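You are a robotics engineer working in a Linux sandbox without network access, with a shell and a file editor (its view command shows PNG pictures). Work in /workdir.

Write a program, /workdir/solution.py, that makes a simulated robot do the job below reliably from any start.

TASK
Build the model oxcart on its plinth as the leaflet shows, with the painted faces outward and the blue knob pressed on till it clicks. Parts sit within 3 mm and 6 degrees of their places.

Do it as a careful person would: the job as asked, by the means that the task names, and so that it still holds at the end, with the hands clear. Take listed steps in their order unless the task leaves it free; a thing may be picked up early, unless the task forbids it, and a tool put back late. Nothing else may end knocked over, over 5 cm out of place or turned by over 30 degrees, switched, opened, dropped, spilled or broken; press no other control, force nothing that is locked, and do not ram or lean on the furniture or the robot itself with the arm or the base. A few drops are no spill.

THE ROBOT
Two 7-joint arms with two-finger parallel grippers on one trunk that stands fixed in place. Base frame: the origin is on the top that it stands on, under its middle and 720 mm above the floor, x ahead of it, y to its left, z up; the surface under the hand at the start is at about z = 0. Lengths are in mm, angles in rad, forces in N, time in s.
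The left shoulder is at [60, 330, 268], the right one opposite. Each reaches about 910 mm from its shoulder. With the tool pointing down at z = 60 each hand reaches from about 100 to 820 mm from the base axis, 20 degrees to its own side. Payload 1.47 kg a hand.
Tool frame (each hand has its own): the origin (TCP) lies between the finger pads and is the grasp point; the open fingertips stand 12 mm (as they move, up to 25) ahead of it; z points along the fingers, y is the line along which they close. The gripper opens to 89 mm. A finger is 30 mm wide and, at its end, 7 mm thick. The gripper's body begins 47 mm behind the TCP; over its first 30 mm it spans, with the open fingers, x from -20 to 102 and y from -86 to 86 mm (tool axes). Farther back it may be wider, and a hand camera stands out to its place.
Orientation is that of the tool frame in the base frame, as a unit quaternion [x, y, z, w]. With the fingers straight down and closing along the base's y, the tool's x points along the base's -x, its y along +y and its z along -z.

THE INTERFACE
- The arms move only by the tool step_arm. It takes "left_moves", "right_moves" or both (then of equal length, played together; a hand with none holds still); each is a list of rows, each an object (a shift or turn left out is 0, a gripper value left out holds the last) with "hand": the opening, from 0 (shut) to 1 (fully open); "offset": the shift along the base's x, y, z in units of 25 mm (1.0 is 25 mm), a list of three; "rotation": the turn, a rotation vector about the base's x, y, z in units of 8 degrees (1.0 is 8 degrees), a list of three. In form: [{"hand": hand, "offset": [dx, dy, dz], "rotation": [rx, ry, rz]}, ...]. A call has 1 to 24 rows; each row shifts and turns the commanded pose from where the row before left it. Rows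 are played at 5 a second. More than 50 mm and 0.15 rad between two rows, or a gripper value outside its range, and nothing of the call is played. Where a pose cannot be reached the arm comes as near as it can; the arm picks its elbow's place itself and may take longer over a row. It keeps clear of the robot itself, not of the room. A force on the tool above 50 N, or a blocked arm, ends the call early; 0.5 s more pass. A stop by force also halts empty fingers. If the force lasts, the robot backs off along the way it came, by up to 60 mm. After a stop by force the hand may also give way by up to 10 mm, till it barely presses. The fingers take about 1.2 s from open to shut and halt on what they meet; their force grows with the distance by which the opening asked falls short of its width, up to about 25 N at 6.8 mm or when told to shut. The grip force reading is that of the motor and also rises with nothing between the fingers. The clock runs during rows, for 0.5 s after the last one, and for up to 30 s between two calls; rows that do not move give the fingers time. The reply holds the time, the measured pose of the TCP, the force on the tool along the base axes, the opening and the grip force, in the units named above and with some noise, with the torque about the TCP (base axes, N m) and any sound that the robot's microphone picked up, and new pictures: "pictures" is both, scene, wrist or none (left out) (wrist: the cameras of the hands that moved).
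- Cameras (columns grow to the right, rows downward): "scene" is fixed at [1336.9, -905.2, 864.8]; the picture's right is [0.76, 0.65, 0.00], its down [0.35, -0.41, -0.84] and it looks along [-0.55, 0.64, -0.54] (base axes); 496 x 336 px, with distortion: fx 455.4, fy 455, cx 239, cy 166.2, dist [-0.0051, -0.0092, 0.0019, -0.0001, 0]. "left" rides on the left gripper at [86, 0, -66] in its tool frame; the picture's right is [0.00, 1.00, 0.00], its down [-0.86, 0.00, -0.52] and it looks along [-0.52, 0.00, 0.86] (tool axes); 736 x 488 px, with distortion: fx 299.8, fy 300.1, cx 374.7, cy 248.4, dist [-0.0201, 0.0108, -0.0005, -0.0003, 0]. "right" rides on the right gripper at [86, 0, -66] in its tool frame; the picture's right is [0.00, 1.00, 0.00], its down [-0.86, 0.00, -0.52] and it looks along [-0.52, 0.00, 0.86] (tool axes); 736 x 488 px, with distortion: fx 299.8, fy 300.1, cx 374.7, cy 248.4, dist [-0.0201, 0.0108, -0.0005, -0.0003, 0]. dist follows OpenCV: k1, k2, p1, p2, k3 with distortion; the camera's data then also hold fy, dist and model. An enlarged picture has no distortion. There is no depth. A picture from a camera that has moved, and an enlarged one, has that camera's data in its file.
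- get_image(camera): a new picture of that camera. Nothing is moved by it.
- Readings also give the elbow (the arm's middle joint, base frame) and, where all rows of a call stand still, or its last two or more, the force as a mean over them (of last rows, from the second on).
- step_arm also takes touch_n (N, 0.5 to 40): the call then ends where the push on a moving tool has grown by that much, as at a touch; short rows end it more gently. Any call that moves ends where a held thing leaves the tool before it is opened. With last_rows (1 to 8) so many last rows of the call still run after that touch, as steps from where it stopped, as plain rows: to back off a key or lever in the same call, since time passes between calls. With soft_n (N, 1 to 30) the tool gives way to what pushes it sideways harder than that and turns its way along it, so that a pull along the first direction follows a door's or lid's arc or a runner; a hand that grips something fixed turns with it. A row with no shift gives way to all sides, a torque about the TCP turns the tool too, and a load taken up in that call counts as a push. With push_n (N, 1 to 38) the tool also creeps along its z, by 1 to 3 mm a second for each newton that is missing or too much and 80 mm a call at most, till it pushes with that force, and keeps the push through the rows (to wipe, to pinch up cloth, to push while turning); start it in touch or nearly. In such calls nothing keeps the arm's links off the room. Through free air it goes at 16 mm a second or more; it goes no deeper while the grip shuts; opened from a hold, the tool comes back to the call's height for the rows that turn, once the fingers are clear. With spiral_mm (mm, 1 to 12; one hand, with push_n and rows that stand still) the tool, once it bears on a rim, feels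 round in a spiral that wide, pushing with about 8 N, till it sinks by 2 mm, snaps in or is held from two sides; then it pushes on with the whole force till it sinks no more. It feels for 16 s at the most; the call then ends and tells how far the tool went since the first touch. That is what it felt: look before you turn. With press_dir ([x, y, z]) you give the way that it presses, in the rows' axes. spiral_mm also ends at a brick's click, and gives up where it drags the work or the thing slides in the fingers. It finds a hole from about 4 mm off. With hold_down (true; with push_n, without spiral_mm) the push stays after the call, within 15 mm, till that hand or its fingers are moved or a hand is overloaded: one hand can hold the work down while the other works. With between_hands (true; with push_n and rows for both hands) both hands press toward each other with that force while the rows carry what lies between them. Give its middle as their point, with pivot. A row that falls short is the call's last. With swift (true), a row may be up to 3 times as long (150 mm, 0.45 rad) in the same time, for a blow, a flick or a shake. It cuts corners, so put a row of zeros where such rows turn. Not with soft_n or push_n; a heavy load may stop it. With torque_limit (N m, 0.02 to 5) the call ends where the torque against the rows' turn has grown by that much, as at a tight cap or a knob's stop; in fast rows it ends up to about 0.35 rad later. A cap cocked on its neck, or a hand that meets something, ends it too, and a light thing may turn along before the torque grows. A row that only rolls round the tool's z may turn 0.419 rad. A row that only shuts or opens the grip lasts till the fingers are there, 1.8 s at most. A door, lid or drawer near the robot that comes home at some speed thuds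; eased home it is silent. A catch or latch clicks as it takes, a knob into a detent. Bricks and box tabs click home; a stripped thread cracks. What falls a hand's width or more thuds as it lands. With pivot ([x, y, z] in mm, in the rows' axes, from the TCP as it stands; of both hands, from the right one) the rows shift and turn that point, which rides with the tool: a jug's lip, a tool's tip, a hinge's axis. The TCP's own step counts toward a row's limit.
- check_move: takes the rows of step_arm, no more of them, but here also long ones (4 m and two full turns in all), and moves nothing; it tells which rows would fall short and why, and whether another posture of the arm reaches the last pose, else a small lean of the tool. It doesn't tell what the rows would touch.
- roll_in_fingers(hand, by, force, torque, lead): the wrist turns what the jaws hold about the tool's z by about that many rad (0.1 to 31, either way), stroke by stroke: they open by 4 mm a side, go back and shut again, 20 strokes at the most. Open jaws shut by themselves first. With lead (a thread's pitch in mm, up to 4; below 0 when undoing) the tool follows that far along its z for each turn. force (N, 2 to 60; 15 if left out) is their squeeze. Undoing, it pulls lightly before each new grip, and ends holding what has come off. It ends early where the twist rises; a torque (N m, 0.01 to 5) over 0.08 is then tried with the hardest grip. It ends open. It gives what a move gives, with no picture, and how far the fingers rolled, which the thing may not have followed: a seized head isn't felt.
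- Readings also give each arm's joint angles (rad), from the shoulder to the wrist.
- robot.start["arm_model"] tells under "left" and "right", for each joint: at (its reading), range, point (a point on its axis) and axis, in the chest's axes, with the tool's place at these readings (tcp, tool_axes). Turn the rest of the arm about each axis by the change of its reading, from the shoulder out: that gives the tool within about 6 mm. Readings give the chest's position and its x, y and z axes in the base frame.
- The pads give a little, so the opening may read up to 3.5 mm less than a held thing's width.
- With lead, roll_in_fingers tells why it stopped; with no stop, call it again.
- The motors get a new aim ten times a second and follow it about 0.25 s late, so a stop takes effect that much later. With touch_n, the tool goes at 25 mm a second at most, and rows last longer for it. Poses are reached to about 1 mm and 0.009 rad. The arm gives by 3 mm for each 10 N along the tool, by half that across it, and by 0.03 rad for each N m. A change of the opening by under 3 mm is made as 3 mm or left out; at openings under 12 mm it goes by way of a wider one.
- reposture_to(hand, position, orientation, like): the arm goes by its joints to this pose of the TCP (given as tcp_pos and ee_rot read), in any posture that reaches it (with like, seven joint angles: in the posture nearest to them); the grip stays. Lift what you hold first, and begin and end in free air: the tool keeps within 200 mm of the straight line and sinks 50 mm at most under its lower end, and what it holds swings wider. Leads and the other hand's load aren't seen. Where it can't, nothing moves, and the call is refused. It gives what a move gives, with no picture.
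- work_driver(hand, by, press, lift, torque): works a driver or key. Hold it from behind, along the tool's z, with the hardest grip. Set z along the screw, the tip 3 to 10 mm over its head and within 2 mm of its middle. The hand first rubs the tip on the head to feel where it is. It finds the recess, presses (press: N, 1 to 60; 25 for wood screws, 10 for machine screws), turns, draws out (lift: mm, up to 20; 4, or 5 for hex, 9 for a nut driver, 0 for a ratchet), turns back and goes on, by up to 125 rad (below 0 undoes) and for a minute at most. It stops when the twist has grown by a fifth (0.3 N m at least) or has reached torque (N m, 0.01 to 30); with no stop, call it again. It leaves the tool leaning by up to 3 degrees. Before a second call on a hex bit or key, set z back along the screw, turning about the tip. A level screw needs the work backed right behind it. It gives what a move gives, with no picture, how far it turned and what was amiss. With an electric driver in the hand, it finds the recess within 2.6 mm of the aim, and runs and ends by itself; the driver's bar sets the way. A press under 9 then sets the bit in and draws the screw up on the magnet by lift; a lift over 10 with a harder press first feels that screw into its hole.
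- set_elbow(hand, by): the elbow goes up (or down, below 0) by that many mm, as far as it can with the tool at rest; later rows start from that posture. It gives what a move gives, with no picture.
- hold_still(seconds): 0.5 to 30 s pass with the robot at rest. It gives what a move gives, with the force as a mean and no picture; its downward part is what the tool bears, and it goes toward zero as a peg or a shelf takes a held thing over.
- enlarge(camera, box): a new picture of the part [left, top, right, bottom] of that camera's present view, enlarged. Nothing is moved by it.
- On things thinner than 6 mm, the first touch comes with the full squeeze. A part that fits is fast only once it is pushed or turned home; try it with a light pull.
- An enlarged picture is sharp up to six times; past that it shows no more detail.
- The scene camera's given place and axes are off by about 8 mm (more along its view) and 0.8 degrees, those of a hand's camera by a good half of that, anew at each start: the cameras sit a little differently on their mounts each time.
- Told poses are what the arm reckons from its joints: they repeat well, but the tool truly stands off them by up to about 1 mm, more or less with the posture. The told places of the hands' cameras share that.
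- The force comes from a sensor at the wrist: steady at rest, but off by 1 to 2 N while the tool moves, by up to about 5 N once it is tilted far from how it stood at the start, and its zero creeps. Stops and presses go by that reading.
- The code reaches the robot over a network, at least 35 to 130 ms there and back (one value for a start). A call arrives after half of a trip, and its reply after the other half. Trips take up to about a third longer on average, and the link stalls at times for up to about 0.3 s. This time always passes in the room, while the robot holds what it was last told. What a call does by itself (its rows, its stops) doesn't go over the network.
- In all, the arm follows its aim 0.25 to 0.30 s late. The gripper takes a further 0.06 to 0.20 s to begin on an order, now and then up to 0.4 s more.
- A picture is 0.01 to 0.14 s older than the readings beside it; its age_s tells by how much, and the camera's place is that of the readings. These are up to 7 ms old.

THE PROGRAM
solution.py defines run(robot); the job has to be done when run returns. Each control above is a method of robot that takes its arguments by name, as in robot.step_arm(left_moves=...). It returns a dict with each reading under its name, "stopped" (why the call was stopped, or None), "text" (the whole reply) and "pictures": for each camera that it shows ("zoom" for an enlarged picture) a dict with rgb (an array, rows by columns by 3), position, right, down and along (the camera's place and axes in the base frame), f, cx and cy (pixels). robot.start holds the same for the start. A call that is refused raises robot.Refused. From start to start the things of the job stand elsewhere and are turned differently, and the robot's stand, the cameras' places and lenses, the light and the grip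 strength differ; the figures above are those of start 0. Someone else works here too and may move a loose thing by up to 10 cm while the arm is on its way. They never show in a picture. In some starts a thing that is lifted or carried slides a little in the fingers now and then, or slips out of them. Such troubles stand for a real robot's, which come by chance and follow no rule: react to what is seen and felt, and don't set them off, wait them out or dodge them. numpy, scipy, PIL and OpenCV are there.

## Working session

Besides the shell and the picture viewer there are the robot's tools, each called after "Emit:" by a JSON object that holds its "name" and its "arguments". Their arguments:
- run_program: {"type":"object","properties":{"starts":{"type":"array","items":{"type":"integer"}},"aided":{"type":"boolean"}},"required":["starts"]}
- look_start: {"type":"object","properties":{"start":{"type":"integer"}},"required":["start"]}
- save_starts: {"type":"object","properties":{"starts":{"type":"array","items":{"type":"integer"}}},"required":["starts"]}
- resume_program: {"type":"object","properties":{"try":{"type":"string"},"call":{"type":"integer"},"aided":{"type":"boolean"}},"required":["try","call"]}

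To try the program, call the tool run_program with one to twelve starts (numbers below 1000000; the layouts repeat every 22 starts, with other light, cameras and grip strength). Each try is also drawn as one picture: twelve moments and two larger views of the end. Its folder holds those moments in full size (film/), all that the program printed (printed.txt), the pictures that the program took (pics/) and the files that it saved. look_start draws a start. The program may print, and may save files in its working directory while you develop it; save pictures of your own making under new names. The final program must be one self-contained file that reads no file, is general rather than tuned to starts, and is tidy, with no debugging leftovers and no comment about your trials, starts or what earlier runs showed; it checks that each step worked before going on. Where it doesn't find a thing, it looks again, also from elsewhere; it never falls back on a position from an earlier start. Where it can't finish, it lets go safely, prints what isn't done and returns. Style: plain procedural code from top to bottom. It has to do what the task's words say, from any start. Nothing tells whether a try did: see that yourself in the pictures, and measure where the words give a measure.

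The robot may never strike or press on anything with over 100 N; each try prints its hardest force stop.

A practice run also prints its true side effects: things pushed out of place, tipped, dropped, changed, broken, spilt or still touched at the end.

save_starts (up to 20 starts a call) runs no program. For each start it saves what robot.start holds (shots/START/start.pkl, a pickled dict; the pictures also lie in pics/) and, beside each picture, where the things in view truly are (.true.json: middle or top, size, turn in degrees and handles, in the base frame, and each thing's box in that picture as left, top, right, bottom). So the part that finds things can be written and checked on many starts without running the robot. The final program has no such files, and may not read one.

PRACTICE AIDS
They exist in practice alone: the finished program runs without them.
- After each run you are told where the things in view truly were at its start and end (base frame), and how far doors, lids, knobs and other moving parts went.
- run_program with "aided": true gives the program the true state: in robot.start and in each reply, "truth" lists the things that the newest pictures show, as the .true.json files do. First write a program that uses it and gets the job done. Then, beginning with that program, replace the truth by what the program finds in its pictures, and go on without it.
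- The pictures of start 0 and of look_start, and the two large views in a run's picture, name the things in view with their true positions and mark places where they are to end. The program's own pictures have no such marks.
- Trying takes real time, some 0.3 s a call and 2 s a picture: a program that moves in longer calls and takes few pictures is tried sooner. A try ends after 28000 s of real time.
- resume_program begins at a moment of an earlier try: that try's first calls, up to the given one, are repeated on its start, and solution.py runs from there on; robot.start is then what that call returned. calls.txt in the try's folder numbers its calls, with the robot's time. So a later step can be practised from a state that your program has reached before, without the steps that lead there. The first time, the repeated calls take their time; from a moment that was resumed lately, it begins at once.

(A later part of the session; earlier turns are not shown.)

```bash
cd /workdir; ls; wc -l src/*.py; cat /tmp/p1.txt | tail -60; ps aux | grep python | head
```

```text
dev
pics
runs
shots
solution.py
src
start0
   160 src/a_geometry.py
    86 src/b_shapes.py
   105 src/c_vision.py
   147 src/d_fit.py
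   246 src/e_find.py
   359 src/f_arm.py
   145 src/g_look.py
   228 src/h_plan.py
   317 src/i_job.py
   140 src/j_floor.py
    49 src/k_knob.py
    80 src/z_run.py
  2062 total
0 L14 chassis rest0 [-76. -88.  26.] OK calls 23 cpu 4 chas:r0 | |
1 L6 left wheel rest1 [ 36. -76.  27.] OK calls 48 cpu 8 whee:r5 whee>l0 | |
2 L14 right wheel rest1 [  7. -95.  27.] OK calls 46 cpu 7 whee:r5 whee>l0 | | HIT right wheel right call 12 gap -2.5 at [ 477.2 -155.6  112.2  -84.     0. ]
3 L14 left pin rest0 [  19. -340.    7.] OK calls 24 cpu 7 pin:r2 | |
4 L10 right pin rest1 [  90. -102.   21.] OK calls 41 cpu 54 pin:r4 pin>l2 | |
5 L10 left side rest1 [-135.   84.   19.] FAIL calls 0 cpu 13  | side cannot be gripped |
6 L6 right side rest0 [-41. 273.  17.] FAIL calls 44 cpu 64 side:l4 side:l4 side:l4 | put side rip was found in which put side rip was found in which put side rip was found in which |
7 L19 front gate rest0 [ 2. 70. 18.] FAIL calls 0 cpu 81  | gate cannot be gripped |
8 L10 rear gate rest0 [-29. 316.  10.] OK calls 65 cpu 85 gate:r11 gate:l10 gate>r0 | put gate rip was found in which |
9 L6 front sack rest0 [ 71. 248.   7.] OK calls 26 cpu 1 sack:l0 | |
10 L14 rear sack rest1 [-248.  262.   24.] OK calls 24 cpu 9 sack:l5 | |
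11 L3 front bar rest1 [-133.  -17.   22.] FAIL calls 0 cpu 55  | bar cannot be gripped  |
12 L9 rear bar rest0 [ 71. 227.   8.] OK calls 26 cpu 22 bar:l3 | |
13 L19 yoke rest2 [175.  26.  25.] OK calls 42 cpu 16 yoke:l3 yoke>r2 | |
14 L3 knob rest1 [ 18. 157.  16.] OK calls 47 cpu 328 knob:r2 knob:r8 | put knob rip was found in which |
15 L19 chassis rest1 [ -95. -329.   43.] OK calls 45 cpu 25 chas:r3 chas>l0 | |
16 L9 left wheel rest0 [-40. -93.  26.] OK calls 45 cpu 6 whee:r6 whee>l0 | | HIT left wheel right call 13 gap -5.5 at [ 439.  -186.   110.4  154.9    0. ]
17 L10 right wheel rest1 [  1. -89.  27.] OK calls 45 cpu 7 whee:r5 whee>l1 | | HIT right wheel right call 12 gap -5.7 at [ 478.2 -173.4  110.9   90.1    0. ]
18 L19 left pin rest0 [42. 31. 14.] OK calls 26 cpu 9 pin:l2 | |
19 L9 right pin rest0 [ -16. -111.   -0.] OK calls 22 cpu 6 pin:r2 | |
20 L19 left side rest1 [-98.  42.  19.] FAIL calls 0 cpu 14  | side cannot be gripped |
21 L5 right side rest0 [ 11. 304.  18.] FAIL calls 49 cpu 70 side:l4 side:r4 side:r4 | put side rip was found in which put side rip was found in which put side rip was found in which |
22 L14 front gate rest0 [51. 26. 18.] FAIL calls 0 cpu 89  | gate cannot be gripped |
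23 L2 rear gate rest1 [-115.  112.   -0.] OK calls 27 cpu 30 gate:r7 | |
24 L6 front sack rest0 [-12. 286.   7.] OK calls 26 cpu 1 sack:l0 | |
25 L9 rear sack rest0 [135. 409.   8.] OK calls 23 cpu 1 sack:l0 | |
26 L14 front bar rest0 [134. 370.   7.] OK calls 23 cpu 7 bar:l2 | |
27 L2 rear bar rest0 [11. 90. 15.] OK calls 31 cpu 17 bar:r3 | | HIT rear bar right call 12 gap -5.2 at [513.5  49.4  99.   56.5   0. ]
28 L10 yoke rest2 [117.  42.  40.] OK calls 44 cpu 18 yoke:r2 yoke>l2 | |
29 L19 knob rest0 [147. -40.   0.] OK calls 30 cpu 39 knob:r7 | |
agent     7864  0.0  0.0   4320  2644 ?        S    11:31   0:00 grep python
```

```bash
cd /workdir; cat src/a_geometry.py src/b_shapes.py src/c_vision.py
```

```text
"""Builds the model oxcart on its plinth, in the order of the leaflet.

Lengths are in mm and poses are 4 x 4 matrices in the base frame. Every part is described by a few
convex solids. The same description serves to find the part in the hand cameras' pictures, to
measure how it lies in the fingers, and to keep the hands clear of it.
"""
import functools
import itertools

import cv2
import numpy as np
from scipy.spatial import ConvexHull
from scipy.spatial.distance import cdist
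from scipy.spatial.transform import Rotation

X, Y, Z = np.eye(3)
HANDS = ("left", "right")
PAINTS = ["unseen", "mark", "red", "blue", "yellow", "green", "wood", "brass", "black", "paper", "dark", "tray", "table", "room"]
STATE = {}


# ---------------------------------------------------------------- poses

def shift(x=0.0, y=0.0, z=0.0):
    pose = np.eye(4)
    pose[:3, 3] = x, y, z
    return pose


def twist(step):
    """The pose of a shift (first three numbers) and a rotation vector (last three)."""
    pose = shift(*step[:3])
    pose[:3, :3] = cv2.Rodrigues(np.array(step[3:], float))[0]
    return pose


def untwist(pose):
    return np.r_[pose[:3, 3], Rotation.from_matrix(pose[:3, :3]).as_rotvec()]


def turn(axis, degrees):
    return twist(np.r_[0, 0, 0, axis * np.radians(degrees)])


def inverse(pose):
    back = np.eye(4)
    back[:3, :3] = pose[:3, :3].T
    back[:3, 3] = -pose[:3, 3] @ pose[:3, :3]
    return back


def carry(pose, points):
    return points @ pose[:3, :3].T + pose[:3, 3]


def unit(vectors):
    return vectors / np.maximum(np.linalg.norm(vectors, axis=-1, keepdims=True), 1e-9)


def dot(a, b):
    return (a * b).sum(-1)


# ---------------------------------------------------------------- solids

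def box(xs, ys, zs, paint, bevel=0.0):
    """A box between the given bounds; a single number stands for minus to plus that number."""
    spans = [span if np.ndim(span) else (-span, span) for span in (xs, ys, zs)]
    return dict(corners=np.array(list(itertools.product(*spans)), float), paint=paint, bevel=bevel)


def lathe(axis, at, profile, paint, sides=20):
    """A round solid about the x, y or z axis (0, 1, 2) with a profile of (height, radius) pairs."""
    angles = np.arange(sides) * 2 * np.pi / sides
    ring = np.c_[np.cos(angles), np.sin(angles)] * (1 + (np.pi / sides) ** 2 / 3)
    corners = np.concatenate([np.c_[radius * ring, np.full(sides, height)] for height, radius in profile])
    return dict(corners=np.roll(corners, axis + 1, axis=1) + at, paint=paint, bevel=0.0)


def prism(half, outline, paint):
    """A solid that is 2 * half thick along x, with an outline of (y, z) pairs."""
    return dict(corners=np.array([(x, y, z) for y, z in outline for x in (-half, half)], float), paint=paint, bevel=0.0)


def peg(x, y, foot, tip, radius, chamfer):
    shoulder = tip - chamfer * np.sign(tip - foot)
    return lathe(2, (x, y, 0), [(foot, radius), (shoulder, radius), (tip, radius - chamfer)], "wood")


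def disc(axis, at, radius, paint="mark", sides=16):
    """A round mark on a face, such as the mouth of a hole."""
    return dict(lathe(axis, at, [(-0.05, radius), (0.05, radius)], paint, sides), flat=True)


def hull_edges(hull, spacing):
    """Points along the edges of one solid, with the edge's direction and the two faces beside it."""
    rows = []
    for face, neighbours in enumerate(hull.neighbors):
        for slot, other in enumerate(neighbours):
            first, second = hull.equations[[face, other], :3]
            start, end = hull.points[np.delete(hull.simplices[face], slot)]
            length = np.linalg.norm(end - start)
            if other < face or first @ second > 0.9999 or length < 0.3:
                continue
            count = int(np.ceil(length / spacing - 0.2)) or 1
            for share in (np.arange(count) + 0.5) / count:
                rows.append(np.r_[start + share * (end - start), (end - start) / length, first, second])
    return np.array(rows)


def hull_skin(hull, spacing):
    """Points spread evenly over the faces of one solid, with their normals."""
    triangles = hull.points[hull.simplices]
    areas = np.linalg.norm(np.cross(triangles[:, 1] - triangles[:, 0], triangles[:, 2] - triangles[:, 0]), axis=1) / 2
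    count = int(areas.sum() / spacing ** 2) + 1
    faces = np.searchsorted(np.cumsum(areas), (np.arange(count) + 0.5) / count * areas.sum())
    shares = np.random.default_rng(0).dirichlet(np.ones(3), count)
    return np.c_[np.einsum("ij,ijk->ik", shares, triangles[faces]), hull.equations[faces, :3]]


def spread_out(skin):
    """Skin points in such an order that the first so many of them always cover the shape evenly."""
    places, order, gaps = skin[:, :6] * (1, 1, 1, 20, 20, 20), [0], np.inf
    while len(order) < min(len(skin), 1200):
        gaps = np.minimum(gaps, np.linalg.norm(places - places[order[-1]], axis=1))
        order.append(gaps.argmax())
    return skin[order]


def depth_inside(shape, points):
    """How far each point lies outside the shape (a lower bound); below zero inside it."""
    gaps = points @ shape["planes"][:, :3].T + shape["planes"][:, 3]
    return np.maximum.reduceat(gaps, shape["first_plane"], axis=1).min(1)


def make_shape(solids, spacing=2.5):
    """All that the program needs to know of a rigid thing made of these solids."""
    planes, edges, skin = [], [], np.zeros((0, 7))
    for solid in solids:
        hull = ConvexHull(solid["corners"])
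        paint, flat = PAINTS.index(solid["paint"]), solid.get("flat", False)
        rows = hull_edges(hull, spacing)
        edges.append(np.c_[rows, np.tile([solid["bevel"], paint, flat], (len(rows), 1))])
        if flat:
            skin[(skin[:, :3] @ hull.equations[:, :3].T + hull.equations[:, 3]).max(1) < 0.3, 6] = paint
        else:
            planes.append(hull.equations[np.unique(hull.equations.round(3), axis=0, return_index=True)[1]])
            rows = hull_skin(hull, spacing * 1.3)
            skin = np.r_[skin, np.c_[rows, np.full(len(rows), paint)]]
    edges = np.concatenate(edges)
    corners = np.concatenate([solid["corners"] for solid in solids])
    centre = (corners.min(0) + corners.max(0)) / 2
    shape = dict(planes=np.concatenate(planes), first_plane=np.cumsum([0] + [len(p) for p in planes[:-1]]),
                 solids=solids, corners=corners, centre=centre, radius=np.linalg.norm(corners - centre, axis=1).max())
    buried = [depth_inside(shape, edges[:, :3] + 0.4 * edges[:, a:a + 3] + lean * edges[:, b:b + 3]) < 0
              for a, b, lean in ((6, 9, -0.3), (9, 6, -0.3), (6, 9, 0.4))]
    seam = (buried[0] | buried[1]) & ~buried[2] & (edges[:, 14] == 0) & (dot(edges[:, 6:9], edges[:, 9:12]) < 0.5)
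    skin = skin[depth_inside(shape, skin[:, :3] + 0.3 * skin[:, 3:6]) > 0]
    cloud = np.concatenate([corners, edges[:, :3], skin[:, :3]])
    return dict(shape, edges=edges[~seam], skin=spread_out(skin), cloud=cloud[np.unique((cloud / spacing).round(), axis=0, return_index=True)[1]])


# ---------------------------------------------------------------- the kit

SIGNS = (1, -1)
QUARTERS = list(itertools.product(SIGNS, SIGNS))
YOKE_HALF = [[(8.9, 0), (23.8, 0), (27.9, 7.7), (8.9, 7.6)], [(16.7, 7.6), (27.9, 7.7), (40, 11.8), (40, 24.4), (16.7, 21.6)],
             [(40, 11.8), (52, 7.8), (57.8, 20.5), (40, 24.4)], [(52, 7.8), (56.2, 0), (65.6, 0), (67.7, 25.1), (57.8, 20.5)]]
SOLIDS = dict(
    plinth=[box(130, 100, (0, 14.5), "dark", 2.2), box((-60.7, -39.3), 25.6, (14.5, 61), "dark", 1.7),
            box((74.4, 89.8), 11.9, (14.5, 66.4), "dark", 1.7)] + [peg(-50, s * 16, 61, 73, 4, 1.6) for s in SIGNS],
    chassis=[box(11, 54, 11, "red"), box((11, 188), 8, (-4.5, 10.6), "red", 1.6), peg(176.1, 0, 10.6, 36.1, 4, 1.6)]
    + [solid for s in SIGNS for solid in (lathe(1, (0, 0, 0), [(s * 54, 8), (s * 97.1, 8), (s * 99.1, 6)], "wood"),
                                          peg(0, s * 30, 11, 20.6, 4, 1.55), disc(2, (0, s * 16, 11), 4.1),
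                                          disc(2, (0, s * 87, 7.8), 2.5))],
    wheel=[lathe(1, (0, 0, 0), [(-5.7, 55), (5.7, 55)], "black", 48), disc(1, (0, -5.7, 0), 53.6, "red", 48),
           disc(1, (0, 5.7, 0), 53.6, "unseen", 48), lathe(1, (0, 0, 0), [(-11.5, 14), (-5.7, 14)], "red"),
           lathe(1, (0, 0, 0), [(5.7, 14), (12.5, 14)], "yellow"), disc(1, (0, 12.5, 0), 8.3), disc(1, (0, -11.5, 0), 8.3)],
    pin=[lathe(2, (0, 0, 0), [(0, 2.33), (19.6, 2.33)], "brass", 16),
         lathe(2, (0, 0, 0), [(19.6, 5.45), (21.3, 6.4), (37.5, 6.4), (40.5, 4)], "brass")],
    floor=[box(75.1, 52.1, (0, 10), "mark"), dict(box(75.1, 52.1, (9.95, 10.05), "wood"), flat=True)]
    + [disc(2, (a * 62, b * 44.5, 10), 3.6) for a, b in QUARTERS] + [disc(2, (0, s * 30, 10), 4) for s in SIGNS],
    side=[box(52, 3.8, (0, 51.3), "red", 1.3)]
    + [solid for s in SIGNS for solid in (box((s * 52, s * 71.7), 5, (0, 57.2), "blue", 1.3),
                                          box((s * 52, s * 58.55), (-10.2, -5), (0, 57), "blue", 1.3),
                                          box((s * 65.5, s * 71.7), (-10.2, -5), (0, 57), "blue", 1.3),
                                          peg(s * 62, 0, 57.2, 69.4, 3.6, 1.4), peg(s * 62, 0, 0, -9.5, 3.5, 1.4))],
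    gate=[box(38.7, 3.2, (0, 56.8), "red", 1.75)],
    sack=[lathe(2, (0, 0, 0), [(0, 18.9), (6.4, 24), (43.3, 24), (48.6, 21.1), (60.3, 9.4)], "wood", 24),
          lathe(2, (0, 0, 0), [(60.3, 10), (62.8, 10)], "green"), lathe(2, (0, 0, 0), [(62.8, 9), (74, 14.7)], "wood")],
    bar=[box(8, 53.9, (0, 11.5), "yellow")] + [disc(2, (0, s * 44.5, 11.5), 3.85) for s in SIGNS],
    yoke=[box(7.7, 16.7, (7.6, 21.6), "green"), disc(2, (0, 0, 21.6), 4.3)]
    + [prism(7.7, [(s * y, z) for y, z in piece], "green") for s in SIGNS for piece in YOKE_HALF],
    knob=[lathe(2, (0, 0, 0), [(0, 9.1), (15.1, 9.1), (20.6, 4)], "blue")],
    body_tray=[box((-86.7, 223.1), (-54, 226), (0, 7.9), "tray", 0.8), box((-86.7, -79.8), (-54, 226), (7.9, 29.5), "tray", 0.8)]
    + [box((s * 45.7 - 4, s * 45.7 + 4), 45.2, (7.9, 16), "wood", 1) for s in SIGNS]
    + [lathe(2, (3.3 + a * 62, 130.75 + b * 25, 0), [(7.9, 9.4), (20, 9.4)], "wood") for a, b in QUARTERS]
    + [box((a * 50 - 6.7, a * 50 + 43.5), (203.8 + b * 3.5, 203.8 + b * 9.6), (7.9, 19.7), "wood", 1) for a, b in QUARTERS],
    wheel_tray=[box((-47.2, 262.9), 140, (0, 7.8), "tray", 1), box((-47.2, -40.2), 140, (7.8, 29.5), "tray", 1),
                box((140, 148.1), 20, (7.8, 21.6), "wood", 1)]
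    + [box((76.7, 147.9), (a * 85 + b * 6.5, a * 85 + b * 12.2), (7.8, 23.5), "wood", 1) for a, b in QUARTERS]
    + [lathe(2, (228.1, s * 85, 0), [(7.8, 8.4), (31.8, 8.4)], "wood") for s in SIGNS],
    leaflet=[dict(corners=np.array([(x, s * half, z) for x, z in profile for s in SIGNS]), paint=paint, bevel=0.0) for half, profile, paint in (
        (210.0, ((0, 4), (-2, 3), (-152.6, 256.7), (-150.6, 257.7)), "paper"), (200.0, ((-6, 0), (-155, 0), (-155, 250)), "unseen"))],
    tables=[dict(box((-800, 0), 550, 0.05, "table"), flat=True), box((-620, 30), (566, 700), (40, 81), "unseen"),
            box((-260, -170), (610, 700), (81, 150), "unseen"), box((-620, 0), (665, 700), (81, 380), "unseen")],
    fingers=[solid for s in SIGNS for solid in (
        box(14.9, (s * 44.5, s * 46.8), (-25.9, 11), "black"), box(15.2, (s * 46.8, s * 52.2), (-28.4, 12.6), "black"),
        box(7.5, (s * 52.2, s * 58.35), (-28.4, -0.3), "black"),
        prism(18, [(s * y, z) for y, z in ((46.5, -33), (50.5, -27), (59.5, -26), (78, -47), (70, -58), (44.5, -49))], "unseen"))])
HALF_TURN = turn(Z, 180)
HOLDERS = dict(
    wheel_tray=[("chassis", shift(0, 0, 26.8)), ("wheel", shift(112.3, 85, 63)), ("wheel", shift(112.3, -85, 63) @ HALF_TURN)],
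    body_tray=[("floor", shift(0.35, 0.7, 16)), ("side", shift(3.3, 105.7, 20.2) @ HALF_TURN), ("side", shift(3.3, 155.8, 20.2)),
               ("gate", shift(-31.6, 203.8, 8)), ("gate", shift(68.4, 203.8, 8))])
SOLIDS.update({"full_" + tray: SOLIDS[tray] + [dict(solid, corners=carry(place, solid["corners"])) for kind, place in parts for solid in SOLIDS[kind]]
               for tray, parts in HOLDERS.items()})


@functools.lru_cache(None)
def shape_of(kind):
    return make_shape(SOLIDS[kind], 10.0 if kind == "tables" else 5.0 if kind.endswith(("plinth", "leaflet", "tray")) else 2.5)


def tip_ahead(width):
    """How far the fingertips stand ahead of the TCP at this opening."""
    return np.sqrt(55 ** 2 - (width / 2 - 9) ** 2) - 30


@functools.lru_cache(None)
def hand_shape(width, with_camera=True):
    """The gripper in the tool frame, at an opening in whole mm."""
    half, tip = width / 2, tip_ahead(width)
    swing = np.arcsin((half - 9) / 55) + 0.5
    knuckle = (35 + 55 * np.sin(swing), -91 + 55 * np.cos(swing))
    solids = [box(23, 53, (-85, -46), "unseen"), box(38, 52, (-150, -85), "unseen"), box((-57, -22), 20, (-120, -77), "unseen"),
              lathe(2, (0, 0, 0), [(-250, 40), (-150, 40)], "unseen", 8)]
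    for profile in ([(84, -68), (102, -55), (114, -80), (86, -100)], [(86, -95), (114, -85), (60, -150), (38, -150), (38, -120)]) * with_camera:
        solids.append(dict(corners=np.array([(x, s * 22.0, z) for x, z in profile for s in SIGNS]), paint="unseen", bevel=0.0))
    for s in SIGNS:
        link = [(half + 2, tip - 45), (half + 14, tip - 39), (half + 32, tip - 57), (half + 26, tip - 68), (14, -80)]
        solids += [box(15.4, (s * half, s * (half + 7.8)), (tip - 45, tip), "unseen"),
                   box(9, (s * (half + 7), s * (half + 14)), (tip - 45, tip - 7), "unseen"),
                   prism(17, [(s * y, z) for y, z in link], "unseen"),
                   prism(9, [(s * y, z) for y, z in ((half + 26, tip - 56), knuckle, (40, -97), (30, -88))], "unseen")]
    return make_shape(solids, 7.0)


# ---------------------------------------------------------------- pictures

CAMERA_AT = np.array([86.0, 0.0, -66.0])


def make_view(hand, picture, stances):
    """A picture without distortion, with how both hands stood when it was taken."""
    lens = np.array([[picture["f"], 0, picture["cx"] - 0.5], [0, picture.get("fy", picture["f"]), picture["cy"] - 0.5], [0, 0, 1]])
    rgb = picture["rgb"]
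    if "dist" in picture:
        maps = cv2.initUndistortRectifyMap(lens, np.array(picture["dist"]), None, lens, rgb.shape[1::-1], cv2.CV_32FC1)
        rgb = cv2.remap(rgb, *maps, cv2.INTER_LINEAR, borderMode=cv2.BORDER_REPLICATE)
    on_tool, axes = shift(*CAMERA_AT), np.c_[picture["right"], picture["down"], picture["along"]]
    on_tool[:3, :3] = stances[hand]["told"][:3, :3].T @ Rotation.from_matrix(axes).as_matrix()
    return dict(hand=hand, rgb=cv2.GaussianBlur(rgb.astype(np.float32), (0, 0), 0.7), lens=lens, stances=dict(stances), on_tool=on_tool)


def tool_pose(stance):
    """Where a tool truly stands: the told pose with the small error that the pictures reveal."""
    return stance["told"] @ twist(stance["error"]["step"])


def camera_pose(view):
    return tool_pose(view["stances"][view["hand"]]) @ view["on_tool"] @ twist(STATE["mounts"][view["hand"]]["step"])


def project(view, to_camera, points):
    """Pixels of points, given the pose of their frame in the camera's frame."""
    rays = points @ (view["lens"] @ to_camera[:3, :3]).T + view["lens"] @ to_camera[:3, 3]
    return rays[..., :2] / np.maximum(rays[..., 2:], 1.0)


def in_picture(view, pixels, margin=3):
    rows, columns = view["rgb"].shape[:2]
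    return (pixels > margin).all(-1) & (pixels[..., 0] < columns - margin) & (pixels[..., 1] < rows - margin)


def sample(image, pixels):
    pixels = pixels.astype(np.float32)
    return cv2.remap(image, pixels, None, cv2.INTER_LINEAR, borderMode=cv2.BORDER_REPLICATE)


def hidden(points, eye, blockers):
    """Which points cannot be seen from the eye for these (shape, pose) pairs."""
    covered = np.zeros(len(points), bool)
    lengths = np.linalg.norm(eye - points, axis=1)
    rays = (eye - points) / lengths[:, None]
    for shape, pose in blockers:
        to_centre = carry(pose, shape["centre"]) - points
        nearest = np.clip(dot(to_centre, rays), 0, lengths)[:, None] * rays
        near = np.flatnonzero(~covered & (np.linalg.norm(to_centre - nearest, axis=1) < shape["radius"]))
        if len(near):
            normals = pose[:3, :3] @ shape["planes"][:, :3].T
            gaps = (points[near] - pose[:3, 3]) @ normals + shape["planes"][:, 3] + 0.15
            rates = rays[near] @ normals
            crossings = -gaps / np.where(np.abs(rates) < 1e-9, 1e-9, rates)
            enter = np.maximum.reduceat(np.where(rates < -1e-9, crossings, 0.3), shape["first_plane"], axis=1)
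            leave = np.minimum.reduceat(np.where(rates >= -1e-9, crossings, 1e9), shape["first_plane"], axis=1)
            covered[near] = (np.maximum(enter, 0.3) < np.minimum(leave, lengths[near, None])).any(1)
    return covered


def outline(shape, pose, view, blockers):
    """The points of a shape's edges that a view shows, and for each the direction across the edge."""
    to_camera = inverse(camera_pose(view)) @ pose
    eye = inverse(to_camera)[:3, 3]
    edges = shape["edges"]
    sight = unit(eye - edges[:, :3])
    first, second = dot(sight, edges[:, 6:9]), dot(sight, edges[:, 9:12])
    rim = (first > 0) != (second > 0)
    crease = (np.minimum(first, second) > 0.15) & (dot(edges[:, 6:9], edges[:, 9:12]) < 0.75) & (edges[:, 14] == 0)
    keep = (rim | crease) & (edges[:, 13] > 0)
    edges, rim, sight = edges[keep], rim[keep], sight[keep]
    middle = unit(edges[:, 6:9] + edges[:, 9:12])
    across = unit(np.cross(edges[:, 3:6], sight))
    across *= np.where(dot(across, middle) < 0, -1, 1)[:, None]
    rounding = np.where(rim[:, None], across, middle) - middle / np.maximum(dot(middle, edges[:, 6:9]), 0.3)[:, None]
    points = edges[:, :3] + edges[:, 12:13] * rounding
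    keep = np.flatnonzero(in_picture(view, project(view, to_camera, points)))
    keep = keep[~hidden(carry(pose, edges[keep, :3]), carry(pose, eye), [(shape, pose)] + blockers)]
    return dict(points=points[keep], across=across[keep], along=edges[keep, 3:6], rim=rim[keep],
                paint=edges[keep, 13].astype(int), pixel=np.linalg.norm(eye - points[keep], axis=1) / view["lens"][0, 0])


def find_edges(view, to_camera, line, reach):
    """For each outline point: how far off (mm) the likeliest edge of the picture lies, and how clear it is."""
    half = int(np.clip(2 * reach / np.median(line["pixel"]), 4, 60))
    steps = np.arange(-half - 6, half + 7) / 2
    probes = line["points"][:, None] + (line["pixel"][:, None] * steps)[..., None] * line["across"][:, None]
    aside = (1.2 * line["pixel"][:, None] * line["along"])[:, None]
    colours = sum(sample(view["rgb"], project(view, to_camera, probes + k * aside)) for k in (-1, 0, 1)) / 3
    chances = paint_chances()[line["paint"][:, None], colour_bins(view["hand"], colours)]
    inside, outside = (chances[:, :-12] + chances[:, 3:-9]) / 2, (chances[:, 12:] + chances[:, 9:-3]) / 2
    fitting = np.where(line["rim"][:, None], np.maximum(inside - outside, 0.3 * inside), 0.5 * np.minimum(inside, outside))
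    fitting = np.where(line["paint"][:, None] > 1, 0.1 + 0.9 * fitting, 0.4)
    slope = np.linalg.norm(colours[:, 6:-4] - colours[:, 4:-6], axis=2) / (colours[:, 5:-5].mean(2) + 40)
    before, here, after = slope[:, :-2], slope[:, 1:-1], slope[:, 2:]
    steps = steps[6:-6]
    worth = ((here > before) & (here >= after)) * np.minimum(here, 0.15) * fitting * np.exp(-5 * (steps / half) ** 2)
    best = np.arange(len(worth)), worth.argmax(1)
    finer = (before - after)[best] / np.minimum((before + after - 2 * here)[best], -1e-6) / 4
    clarity = np.clip((here[best] - 0.025) / 0.08, 0, 1) * (worth[best] > 0)
    return (steps[best[1]] + np.clip(finer, -0.5, 0.5)) * line["pixel"], clarity, fitting[best]
```

```bash
cd /workdir; cat src/d_fit.py src/e_find.py
```

```text
# ---------------------------------------------------------------- fitting things to pictures

def slack(shifts, degrees):
    """How far a pose may plausibly be off: mm along and degrees about the three axes."""
    return np.r_[np.broadcast_to(shifts, 3), np.radians(np.broadcast_to(degrees, 3))]


FREE, RESTING = slack(20, 20), slack((20, 20, 0.5), (0.4, 0.4, 20))
STANCE_SLACK, MOUNT_SLACK = slack(0.45, 0.08), slack((4, 4, 8), 0.5)
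SPIN_AXIS = dict(wheel=Y, pin=Z, sack=Z, knob=Z)


def seat(thing, parent, pose, play):
    """Ties a thing to its parent: None for the table, a hand's name, or another thing."""
    thing.update(parent=parent, seat=pose, step=np.zeros(6), slack=play)
    return thing


def step_frame(thing, stances=None):
    """The frame in which a thing's step from its seat counts: its parent's axes at its own origin."""
    parent = thing["parent"]
    if parent is None:
        frame = np.eye(4)
    elif isinstance(parent, str):
        frame = tool_pose((stances or STATE["stances"])[parent])
    else:
        frame = pose_of(parent, stances)
    return frame @ shift(*thing["seat"][:3, 3])


def pose_of(thing, stances=None):
    return step_frame(thing, stances) @ twist(thing["step"]) @ shift(*-thing["seat"][:3, 3]) @ thing["seat"]


def set_pose(thing, pose):
    """Puts a thing at a pose, keeping its seat. A round thing is not turned about its own axis."""
    axis = SPIN_AXIS.get(thing["kind"], np.zeros(3))
    pose = pose @ twist(np.r_[0, 0, 0, axis * (untwist(inverse(pose) @ pose_of(thing))[3:] @ axis)])
    thing["step"] = untwist(inverse(step_frame(thing)) @ pose @ inverse(thing["seat"]) @ shift(*thing["seat"][:3, 3]))
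    return thing


def centre_of(thing):
    return carry(pose_of(thing), shape_of(thing["kind"])["centre"])


def root_of(thing):
    """The lowest of the things on which a thing sits."""
    return root_of(thing["parent"]) if isinstance(thing["parent"], dict) else thing


def among(thing, things):
    return any(thing is member for member in things)


def blockers_in(view, but=None):
    """The shapes and poses of all that may hide something in this view."""
    stances = view["stances"]
    return ([(hand_shape(round(stance["width"]), hand != view["hand"]), tool_pose(stance)) for hand, stance in stances.items()]
            + [(shape_of(thing["kind"]), pose_of(thing, stances))
               for thing in STATE["things"] if thing is not but and not root_of(thing).get("lost")])


def seen_outline(thing, view):
    """The outline of a thing in a view, or None where it is too far off or too little of it shows."""
    pose, shape = pose_of(thing, view["stances"]), shape_of(thing["kind"])
    centre = carry(inverse(camera_pose(view)) @ pose, shape["centre"])
    if np.linalg.norm(centre) > 560 + shape["radius"] or np.linalg.norm(centre[:2]) > 1.5 * centre[2] + 1.8 * shape["radius"]:
        return None
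    line = outline(shape, pose, view, [] if thing["kind"] == "fingers" else blockers_in(view, thing))
    return line if len(line["points"]) > 4 else None


def movers_of(thing, view):
    """Every unknown that moves a thing in a view: (unknown, frame of its step, sign)."""
    stances = view["stances"]
    own = stances[view["hand"]]
    movers = [(STATE["mounts"][view["hand"]], camera_pose(view), -1), (own["error"], tool_pose(own), -1)]
    while isinstance(thing, dict):
        movers.append((thing, shift(*pose_of(thing, stances)[:3, 3] - step_frame(thing, stances)[:3, 3]) @ step_frame(thing, stances), 1))
        thing = thing["parent"]
    return movers + ([(stances[thing]["error"], tool_pose(stances[thing]), 1)] if thing else [])


def adjust(views, things, unknowns, reaches, more=()):
    """Moves the unknowns (things, tool errors, camera mounts) till the things' outlines lie on the pictures' edges.

    Each reach is how far (mm) one round looks for edges; more holds further (view, thing) pairs.
    Returns each unknown's remaining uncertainty.
    """
    columns = {id(unknown): slice(6 * i, 6 * i + 6) for i, unknown in enumerate(unknowns)}
    stiffness = np.concatenate([unknown["slack"] for unknown in unknowns]) ** -2
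    for reach in reaches:
        matrix, pull = np.diag(stiffness), -stiffness * np.concatenate([unknown["step"] for unknown in unknowns])
        for view, thing in [*itertools.product(views, things), *more]:
            line = seen_outline(thing, view)
            if line is None:
                continue
            pose = pose_of(thing, view["stances"])
            gaps, clarity, fitting = find_edges(view, inverse(camera_pose(view)) @ pose, line, reach)
            weights = clarity * fitting / ((1.5 * line["pixel"]) ** 2 + 0.25 ** 2)
            weights /= (1 + (gaps / np.maximum(reach / 4, 0.6 * line["pixel"])) ** 2) ** 1.5
            points, across = carry(pose, line["points"]), line["across"] @ pose[:3, :3].T
            slopes = []
            for unknown, frame, sign in movers_of(thing, view):
                if id(unknown) in columns:
                    rates = np.c_[across @ frame[:3, :3], np.cross(points - frame[:3, 3], across) @ frame[:3, :3]]
                    slopes.append((columns[id(unknown)], sign * rates))
            for rows, first in slopes:
                pull[rows] += first.T @ (weights * gaps)
                for others, second in slopes:
                    matrix[rows, others] += first.T @ (weights[:, None] * second)
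        for unknown in unknowns:
            if unknown.get("kind") in SPIN_AXIS:
                spin = np.r_[0, 0, 0, (twist(unknown["step"]) @ unknown["seat"])[:3, :3] @ SPIN_AXIS[unknown["kind"]]]
                matrix[columns[id(unknown)], columns[id(unknown)]] += 1e8 * np.outer(spin, spin)
        change = np.linalg.solve(matrix, pull)
        for unknown in unknowns:
            step, further = unknown["step"], change[columns[id(unknown)]]
            unknown["step"] = np.r_[step[:3] + further[:3], untwist(twist(further) @ twist(step))[3:]]
    return np.sqrt(np.diag(np.linalg.inv(matrix))).reshape(-1, 6)


def errors_in(views):
    """The errors of the told tool poses that bear on these views, each once."""
    return list({id(stance["error"]): stance["error"] for view in views for stance in view["stances"].values()}.values())


def calibrate_on_fingers(views):
    """Finds how a camera sits on its hand from where the open fingers stand in all of its pictures."""
    view = dict(views[0], rgb=np.sort([np.minimum(view["rgb"], 120) for view in views], axis=0)[-3:].mean(0))
    fingers, mount = seat(dict(kind="fingers"), view["hand"], np.eye(4), FREE), STATE["mounts"][view["hand"]]
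    line = seen_outline(fingers, view)
    points, across = line["points"][line["rim"]], line["across"][line["rim"]]
    light = np.log(view["rgb"].max(2) + 10)

    def contrast(offset):
        to_camera = inverse(view["on_tool"] @ shift(*offset))
        inner, outer = (sample(light, project(view, to_camera, points[None] + k * across)) for k in (-1.5, 1.5))
        return np.minimum(outer - inner, 0.6).mean()

    offsets = list(itertools.product(np.arange(-15, 16, 1.5), np.arange(-15, 16, 1.5), np.arange(-27, 28, 3.0)))
    mount["step"] = np.r_[max(offsets, key=contrast), 0, 0, 0]
    adjust([view], [fingers], [mount], (2.5, 2, 1.5, 1, 1))
    return view, fingers


# ---------------------------------------------------------------- colours

TABLE_COLOUR = np.array([139.0, 87.0, 48.0])
# Paint, how common it is, then the mean and the spread of log(red / green), log(blue / green) and log brightness.
SHADES = [("table", 0.6, 0.51, -0.62, 4.0, 0.07, 0.1, 0.3), ("table", 4, 0.43, -0.53, 4.53, 0.04, 0.07, 0.15),
          ("tray", 0.5, 0.26, -0.28, 4.1, 0.06, 0.06, 0.3), ("tray", 1.2, 0.21, -0.27, 4.72, 0.03, 0.04, 0.17),
          ("dark", 0.2, 0.6, -0.45, 3.6, 0.07, 0.11, 0.3), ("dark", 0.5, 0.45, -0.26, 4.18, 0.06, 0.05, 0.17),
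          ("dark", 0.3, 0.31, -0.18, 4.53, 0.06, 0.04, 0.2), ("room", 0.7, 0.66, -0.14, 4.27, 0.07, 0.05, 0.2),
          ("red", 0.7, 1.17, -0.44, 3.73, 0.22, 0.12, 0.3), ("red", 0.5, 0.88, -0.27, 4.39, 0.22, 0.1, 0.25),
          ("blue", 0.3, 0.05, 0.2, 3.6, 0.15, 0.15, 0.46), ("blue", 0.7, -0.26, 0.4, 3.95, 0.14, 0.12, 0.35),
          ("yellow", 0.3, 0.38, -1.27, 4.3, 0.06, 0.28, 0.26), ("yellow", 0.7, 0.32, -1.1, 4.85, 0.05, 0.22, 0.17),
          ("green", 0.4, -0.3, -0.57, 3.9, 0.18, 0.1, 0.25), ("green", 0.6, -0.48, -0.52, 4.48, 0.14, 0.08, 0.2),
          ("wood", 0.5, 0.33, -0.5, 4.45, 0.06, 0.05, 0.24), ("wood", 1, 0.27, -0.46, 4.97, 0.04, 0.05, 0.17),
          ("brass", 0.25, 0.62, -1.2, 3.68, 0.08, 0.2, 0.2), ("brass", 0.25, 0.46, -0.84, 4.14, 0.08, 0.16, 0.27),
          ("black", 0.7, 0.18, -0.1, 3.55, 0.1, 0.09, 0.33), ("paper", 1, 0.1, -0.12, 5.25, 0.04, 0.04, 0.2)]
TINT_LOW, TINT_STEP, TINT_BINS = np.array([-1.0, -1.9, 2.4]), np.array([0.025, 0.025, 0.2]), (112, 112, 16)


@functools.lru_cache(None)
def paint_chances():
    """For each paint and each bin of colours, the chance that such a pixel shows that paint."""
    tints = TINT_LOW + TINT_STEP * (np.indices(TINT_BINS).reshape(3, -1).T + 0.5)
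    chances = np.zeros((len(PAINTS), len(tints)), np.float32)
    for paint, weight, *numbers in SHADES:
        mean, spread = np.reshape(numbers, (2, 3))
        chances[PAINTS.index(paint)] += weight / spread.prod() * (1 + (((tints - mean) / spread) ** 2).sum(1) / 12) ** -7.5
    chances /= chances.sum(0) + 0.1
    for paint, lookalike in (("red", "room"), ("brass", "yellow"), ("black", "blue")):
        chances[PAINTS.index(paint)] += 0.33 * chances[PAINTS.index(lookalike)]
    return chances


def tint_of(rgb):
    logs = np.log(rgb + 8)
    return np.stack([logs[..., 0] - logs[..., 1], logs[..., 2] - logs[..., 1], logs.mean(-1)], axis=-1)


def balance_colours(views):
    """Sets a camera's colour gains so that the table top has its usual colour."""
    spots = np.mgrid[250:700:8, -500:500:8, 0:1].reshape(3, -1).T
    pixels = [project(view, inverse(camera_pose(view)), spots) for view in views]
    colours = np.concatenate([sample(view["rgb"], at[None])[0][in_picture(view, at)] for view, at in zip(views, pixels)])
    gain = np.ones(3)
    for width in (0.25, 0.15, 0.15):
        like = (np.abs(tint_of(colours * gain) - tint_of(TABLE_COLOUR)) < (width, width, 0.7)).all(1)
        gain = TABLE_COLOUR / np.median(colours[like], axis=0)
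    STATE["gains"][views[0]["hand"]] = gain.astype(np.float32)


def colour_bins(hand, rgb):
    cells = ((tint_of(rgb * STATE["gains"][hand]) - TINT_LOW) / TINT_STEP).astype(np.int32)
    return np.ravel_multi_index(np.moveaxis(cells, -1, 0), TINT_BINS, mode="clip").astype(np.int32)


def tint_bins(view):
    if "bins" not in view:
        view["bins"] = colour_bins(view["hand"], view["rgb"])
    return view["bins"]


# ---------------------------------------------------------------- finding things

def table_area():
    """The lowest and the highest corner of the part of the table that lies before the robot."""
    return pose_of(STATE["tables"])[:2, 3] + np.array([(-560, -550), (5, 550)])


def known_scene(view, but=None):
    """The view with, for every third pixel, the depth of the nearest known thing and the paint it accounts for (255: any)."""
    rows, columns = (np.array(view["rgb"].shape[:2]) + 2) // 3
    rays = np.stack([*np.meshgrid(np.arange(columns) * 3 + 1, np.arange(rows) * 3 + 1), np.ones((rows, columns))], -1)
    rays = (rays @ np.linalg.inv(view["lens"]).T).astype(np.float32)
    depth, claimed = np.full((rows, columns), 1e4, np.float32), np.zeros((rows, columns), np.uint8)
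    to_camera = inverse(camera_pose(view))
    for shape, pose in blockers_in(view, but):
        pose = to_camera @ pose
        solids = [solid for solid in shape["solids"] if not solid.get("flat")]
        for solid, planes in zip(solids, np.split(shape["planes"], shape["first_plane"][1:])):
            pixels = project(view, pose, solid["corners"]) / 3
            (left, top), (right, bottom) = np.clip([pixels.min(0), pixels.max(0) + 1], 0, (columns, rows)).astype(int)
            if left == right or top == bottom or carry(pose, solid["corners"])[:, 2].max() < 5:
                continue
            normals = pose[:3, :3] @ planes[:, :3].T
            rates = rays[top:bottom, left:right] @ normals.astype(np.float32) + np.float32(1e-12)
            crossings = (pose[:3, 3] @ normals - planes[:, 3]).astype(np.float32) / rates
            enter, leave = np.where(rates < 0, crossings, 0).max(2), np.where(rates > 0, crossings, 1e4).min(2)
            nearer = (enter < leave) & (enter < depth[top:bottom, left:right])
            depth[top:bottom, left:right][nearer] = enter[nearer]
            claimed[top:bottom, left:right][nearer] = PAINTS.index(solid["paint"]) if solid["paint"] in ("tray", "dark") else 255
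    return dict(view, bins=tint_bins(view), to_camera=to_camera, depth=depth, claimed=cv2.dilate(claimed, np.ones((3, 3))))


def paint_evidence(scene, points, paints):
    """From -1 to 1: whether the picture shows these paints at these points; 0 where it cannot tell."""
    pixels = project(scene, scene["to_camera"], points)
    distance = points @ scene["to_camera"][2, :3] + scene["to_camera"][2, 3]
    shown = in_picture(scene, pixels, 1) & (distance > 20) & (distance < 620)
    columns, rows = np.moveaxis(np.where(shown[..., None], pixels + 0.5, 0).astype(np.int32), -1, 0)
    shown &= scene["depth"][rows // 3, columns // 3] > distance - 4
    evidence = np.minimum(3 * paint_chances()[paints, scene["bins"][rows, columns]] - 1, 1)
    claimed = scene["claimed"][rows // 3, columns // 3]
    return np.where(((claimed == 255) | (claimed == paints)) & (evidence > 0), 0.25, 1) * evidence * shown, shown


def merit(shape, poses, scenes, count):
    """How well each of these poses of a shape explains the colours in the pictures."""
    skin = shape["skin"][(shape["skin"][:, 6] > 1) & ((shape["skin"][:, 3:6] @ poses[:, 2, :3].T).max(1) > -0.8)][:count]
    turns = poses[:, :3, :3].transpose(0, 2, 1)
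    points, normals = skin[:, :3] @ turns + poses[:, None, :3, 3], skin[:, 3:6] @ turns
    total = np.zeros(len(poses))
    for scene in scenes:
        facing = np.maximum(dot(unit(inverse(scene["to_camera"])[:3, 3] - points), normals), 0)
        total += (facing * paint_evidence(scene, points, skin[:, 6].astype(int))[0]).mean(1)
    return 4 * total / len(scenes)


def moved_poses(pose, frame, steps):
    """A pose moved by each of the steps, which count in the given frame."""
    moves = np.tile(np.eye(4), (len(steps), 1, 1))
    moves[:, :3, :3], moves[:, :3, 3] = Rotation.from_rotvec(steps[:, 3:]).as_matrix(), steps[:, :3]
    return frame @ moves @ inverse(frame) @ pose


def best_pose_near(shape, pose, frame, spread, scenes, rounds=8):
    """Searches about a pose, in ever narrower random steps, for the one that best explains the colours."""
    mean, width = np.zeros(6), spread
    for _ in range(rounds):
        steps = mean + width * STATE["dice"].normal(size=(120, 6))
        merits = merit(shape, moved_poses(pose, frame, steps), scenes, 120 + 2 * int(shape["radius"])) - 0.002 * ((steps / spread) ** 2).sum(1)
        best = np.argsort(-merits)[:14]
        mean, width = steps[best].mean(0), 0.35 * width + 0.75 * steps[best].std(0)
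    return merits[best].mean(), moved_poses(pose, frame, mean[None])[0]


def agreement(thing, views):
    """The shares of a thing's outline and of its paint that the views bear out, and how many of its points they show."""
    edges, paints = [], []
    for view in views:
        line = seen_outline(thing, view)
        if line is None:
            continue
        pose, camera = pose_of(thing, view["stances"]), camera_pose(view)
        gaps, clarity, _ = find_edges(view, inverse(camera) @ pose, line, 2.0)
        edges += list((np.minimum(2 * clarity, 1) * (np.abs(gaps) < 0.5 + line["pixel"]))[line["rim"]])
        skin = shape_of(thing["kind"])["skin"][:400]
        points = carry(pose, skin[:, :3])
        pixels = project(view, inverse(camera), points)
        facing = dot(unit(camera[:3, 3] - points), skin[:, 3:6] @ pose[:3, :3].T) > 0.3
        keep = np.flatnonzero(facing & (skin[:, 6] > 1) & in_picture(view, pixels))
        keep = keep[~hidden(points[keep], camera[:3, 3], blockers_in(view, thing) + [(shape_of(thing["kind"]), pose)])]
        columns, rows = (pixels[keep] + 0.5).astype(int).T
        paints += list(paint_chances()[skin[keep, 6].astype(int), tint_bins(view)[rows, columns]])
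    return sum(edges) / (len(edges) + 3), sum(paints) / (len(paints) + 3), len(edges)


def ground_level(spot):
    """The height of the table, tray, plinth or cart floor under a spot."""
    level = 0.0
    for thing in STATE["things"]:
        if thing["kind"] in ("plinth", "body_tray", "wheel_tray", "floor"):
            corners, pose = SOLIDS[thing["kind"]][0]["corners"], pose_of(thing)
            inside = carry(inverse(pose), np.r_[spot[:2], pose[2, 3]])[:2]
            if (inside > corners.min(0)[:2]).all() and (inside < corners.max(0)[:2]).all():
                level = max(level, carry(pose, corners)[:, 2].mean() + np.ptp(corners[:, 2]) / 2)
    return level


def on_ground(kind, pose):
    """A thing's pose, shifted so that it touches level ground with its centre over the origin."""
    corners = carry(pose, shape_of(kind)["corners"])
    return shift(*-(corners.min(0) + corners.max(0))[:2] / 2, -corners[:, 2].min()) @ pose


def rests_of(kind):
    """The ways in which a thing can rest on level ground."""
    upright, on_end, on_flank, upended = np.eye(4), turn(X, 90), turn(Y, 90), turn(X, 180)
    turns = dict(wheel=[on_end, turn(X, -90), upright], pin=[upright, on_end], sack=[upright, on_end], knob=[upright, on_end],
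                 chassis=[upright, upended], side=[on_end, turn(X, -90)], gate=[on_end, upright], bar=[upright, on_flank], yoke=[upright, on_flank, upended])
    return [on_ground(kind, rest) for rest in turns.get(kind, [upright])]


def likely_spots(shape, scenes, area, heights, count):
    """The places in an area where most of a shape's chief paint shows that nothing known accounts for."""
    paints = shape["skin"][:, 6].astype(int)
    size = np.sqrt(sum(ConvexHull(solid["corners"]).area for solid in shape["solids"] if not solid.get("flat"))) / 8
    cell = max(4.0, size / 4)
    grid = np.stack(np.meshgrid(*(np.arange(low, high, cell) for low, high in np.transpose(area)), heights, indexing="ij"), -1)
    votes, seen = np.zeros(grid.shape[:3]), np.zeros(grid.shape[:3])
    for scene in scenes:
        evidence, shown = paint_evidence(scene, grid, np.bincount(paints[paints > 1]).argmax())
        votes, seen = votes + np.maximum(evidence, 0), seen + shown
    votes = cv2.GaussianBlur(votes / (seen + 1.5), (0, 0), size / cell / 1.5).reshape(-1)
    grid, spots = grid.reshape(-1, 3), []
    while len(spots) < count and votes.max() > 0.01:
        spots.append(grid[votes.argmax()])
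        votes[np.linalg.norm(grid - spots[-1], axis=1) < 2.5 * size] = 0
    return spots


def rough_guesses(kind, scenes, area, rests, anyhow):
    """Poses of a thing that roughly explain the colours in an area, best first: (merit, pose, its ground pose, scenes)."""
    shape, dice = shape_of(kind), STATE["dice"]
    heights = np.arange(8, 180, 12) if anyhow else np.unique([carry(rest, shape["centre"])[2].round() + 4 for rest in rests])
    guesses = []
    for spot in likely_spots(shape, scenes, area, heights, 4 if shape["radius"] > 150 else 6):
        near = [scene for scene in scenes if in_picture(scene, project(scene, scene["to_camera"], spot), -shape["radius"] / 2)]
        starts = [(shift(*spot[:2], ground_level(spot)) @ rest, (1, 1, 0, 0, 0, 1), 250) for rest in rests]
        starts += [(shift(*spot - shape["centre"]), np.ones(6), 1000)] * bool(anyhow)
        for (pose, free, count), quarter in itertools.product(starts * bool(near), range(4)):
            steps = np.c_[dice.normal(0, 0.2 * shape["radius"] + 1, (count, 3)), dice.uniform(-np.pi, np.pi, (count, 2)),
                          (dice.random(count) + quarter - 2) * np.pi / 2] * free
            poses = moved_poses(pose, shift(*carry(pose, shape["centre"])), steps)
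            merits = merit(shape, poses, near, 60 + int(shape["radius"])) * len(near) / (len(near) + 1)
            guesses.append((merits.max(), poses[merits.argmax()], not all(free), near))
    return sorted(guesses, key=lambda guess: -guess[0])


def likeness(thing, views):
    """From 0 to 1: how well the views bear out that a thing is where it is thought to be."""
    edges, paint, count = agreement(thing, views)
    return edges * paint * count / (count + 30)


def search(kind, views, area, anyhow):
    """Candidates for a thing that is not yet known, at rest on the ground or lying anyhow: (score, thing), best first."""
    shape = shape_of(kind)
    large = shape["radius"] > 150
    guesses = []
    scenes = [known_scene(view) for view in views]
    for _, pose, grounded, near in rough_guesses(kind, scenes, area, rests_of(kind), anyhow)[:8]:
        tilt = 12 if not grounded else 0.3 if large else 4
        rise = 6 if not grounded else tilt / 3
        spread = slack((2 + shape["radius"] / 8,) * 2 + (rise,), (tilt, tilt, 10))
        worth, better = best_pose_near(shape, pose, shift(*carry(pose, shape["centre"])), spread, near)
        thing = seat(dict(kind=kind), None, pose, slack((50, 50, rise), (tilt, tilt, 50)) if grounded else FREE)
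        guesses.append((worth * len(near) / (len(near) + 1), set_pose(thing, better)))
    guesses, found = [thing for _, thing in sorted(guesses, key=lambda guess: -guess[0])[:4]], []
    if guesses and kind == "plinth":
        guesses[1:] = [seat(dict(kind=kind), None, pose_of(guesses[0]) @ HALF_TURN, guesses[0]["slack"])]
    for thing in guesses[:2 if large else 4]:
        adjust(views, [thing], [thing], [reach for reach in (30, 24, 18, 12, 9, 6, 4) if reach < shape["radius"] / 9] + [3, 2, 2])
        odd = 0.005 * ((thing["step"] / thing["slack"]) ** 2).sum() + 0.08 * (pose_of(thing)[2, 2] < 0.8)
        found.append((likeness(thing, views) - odd, thing))
    return sorted(found, key=lambda pair: -pair[0])
```

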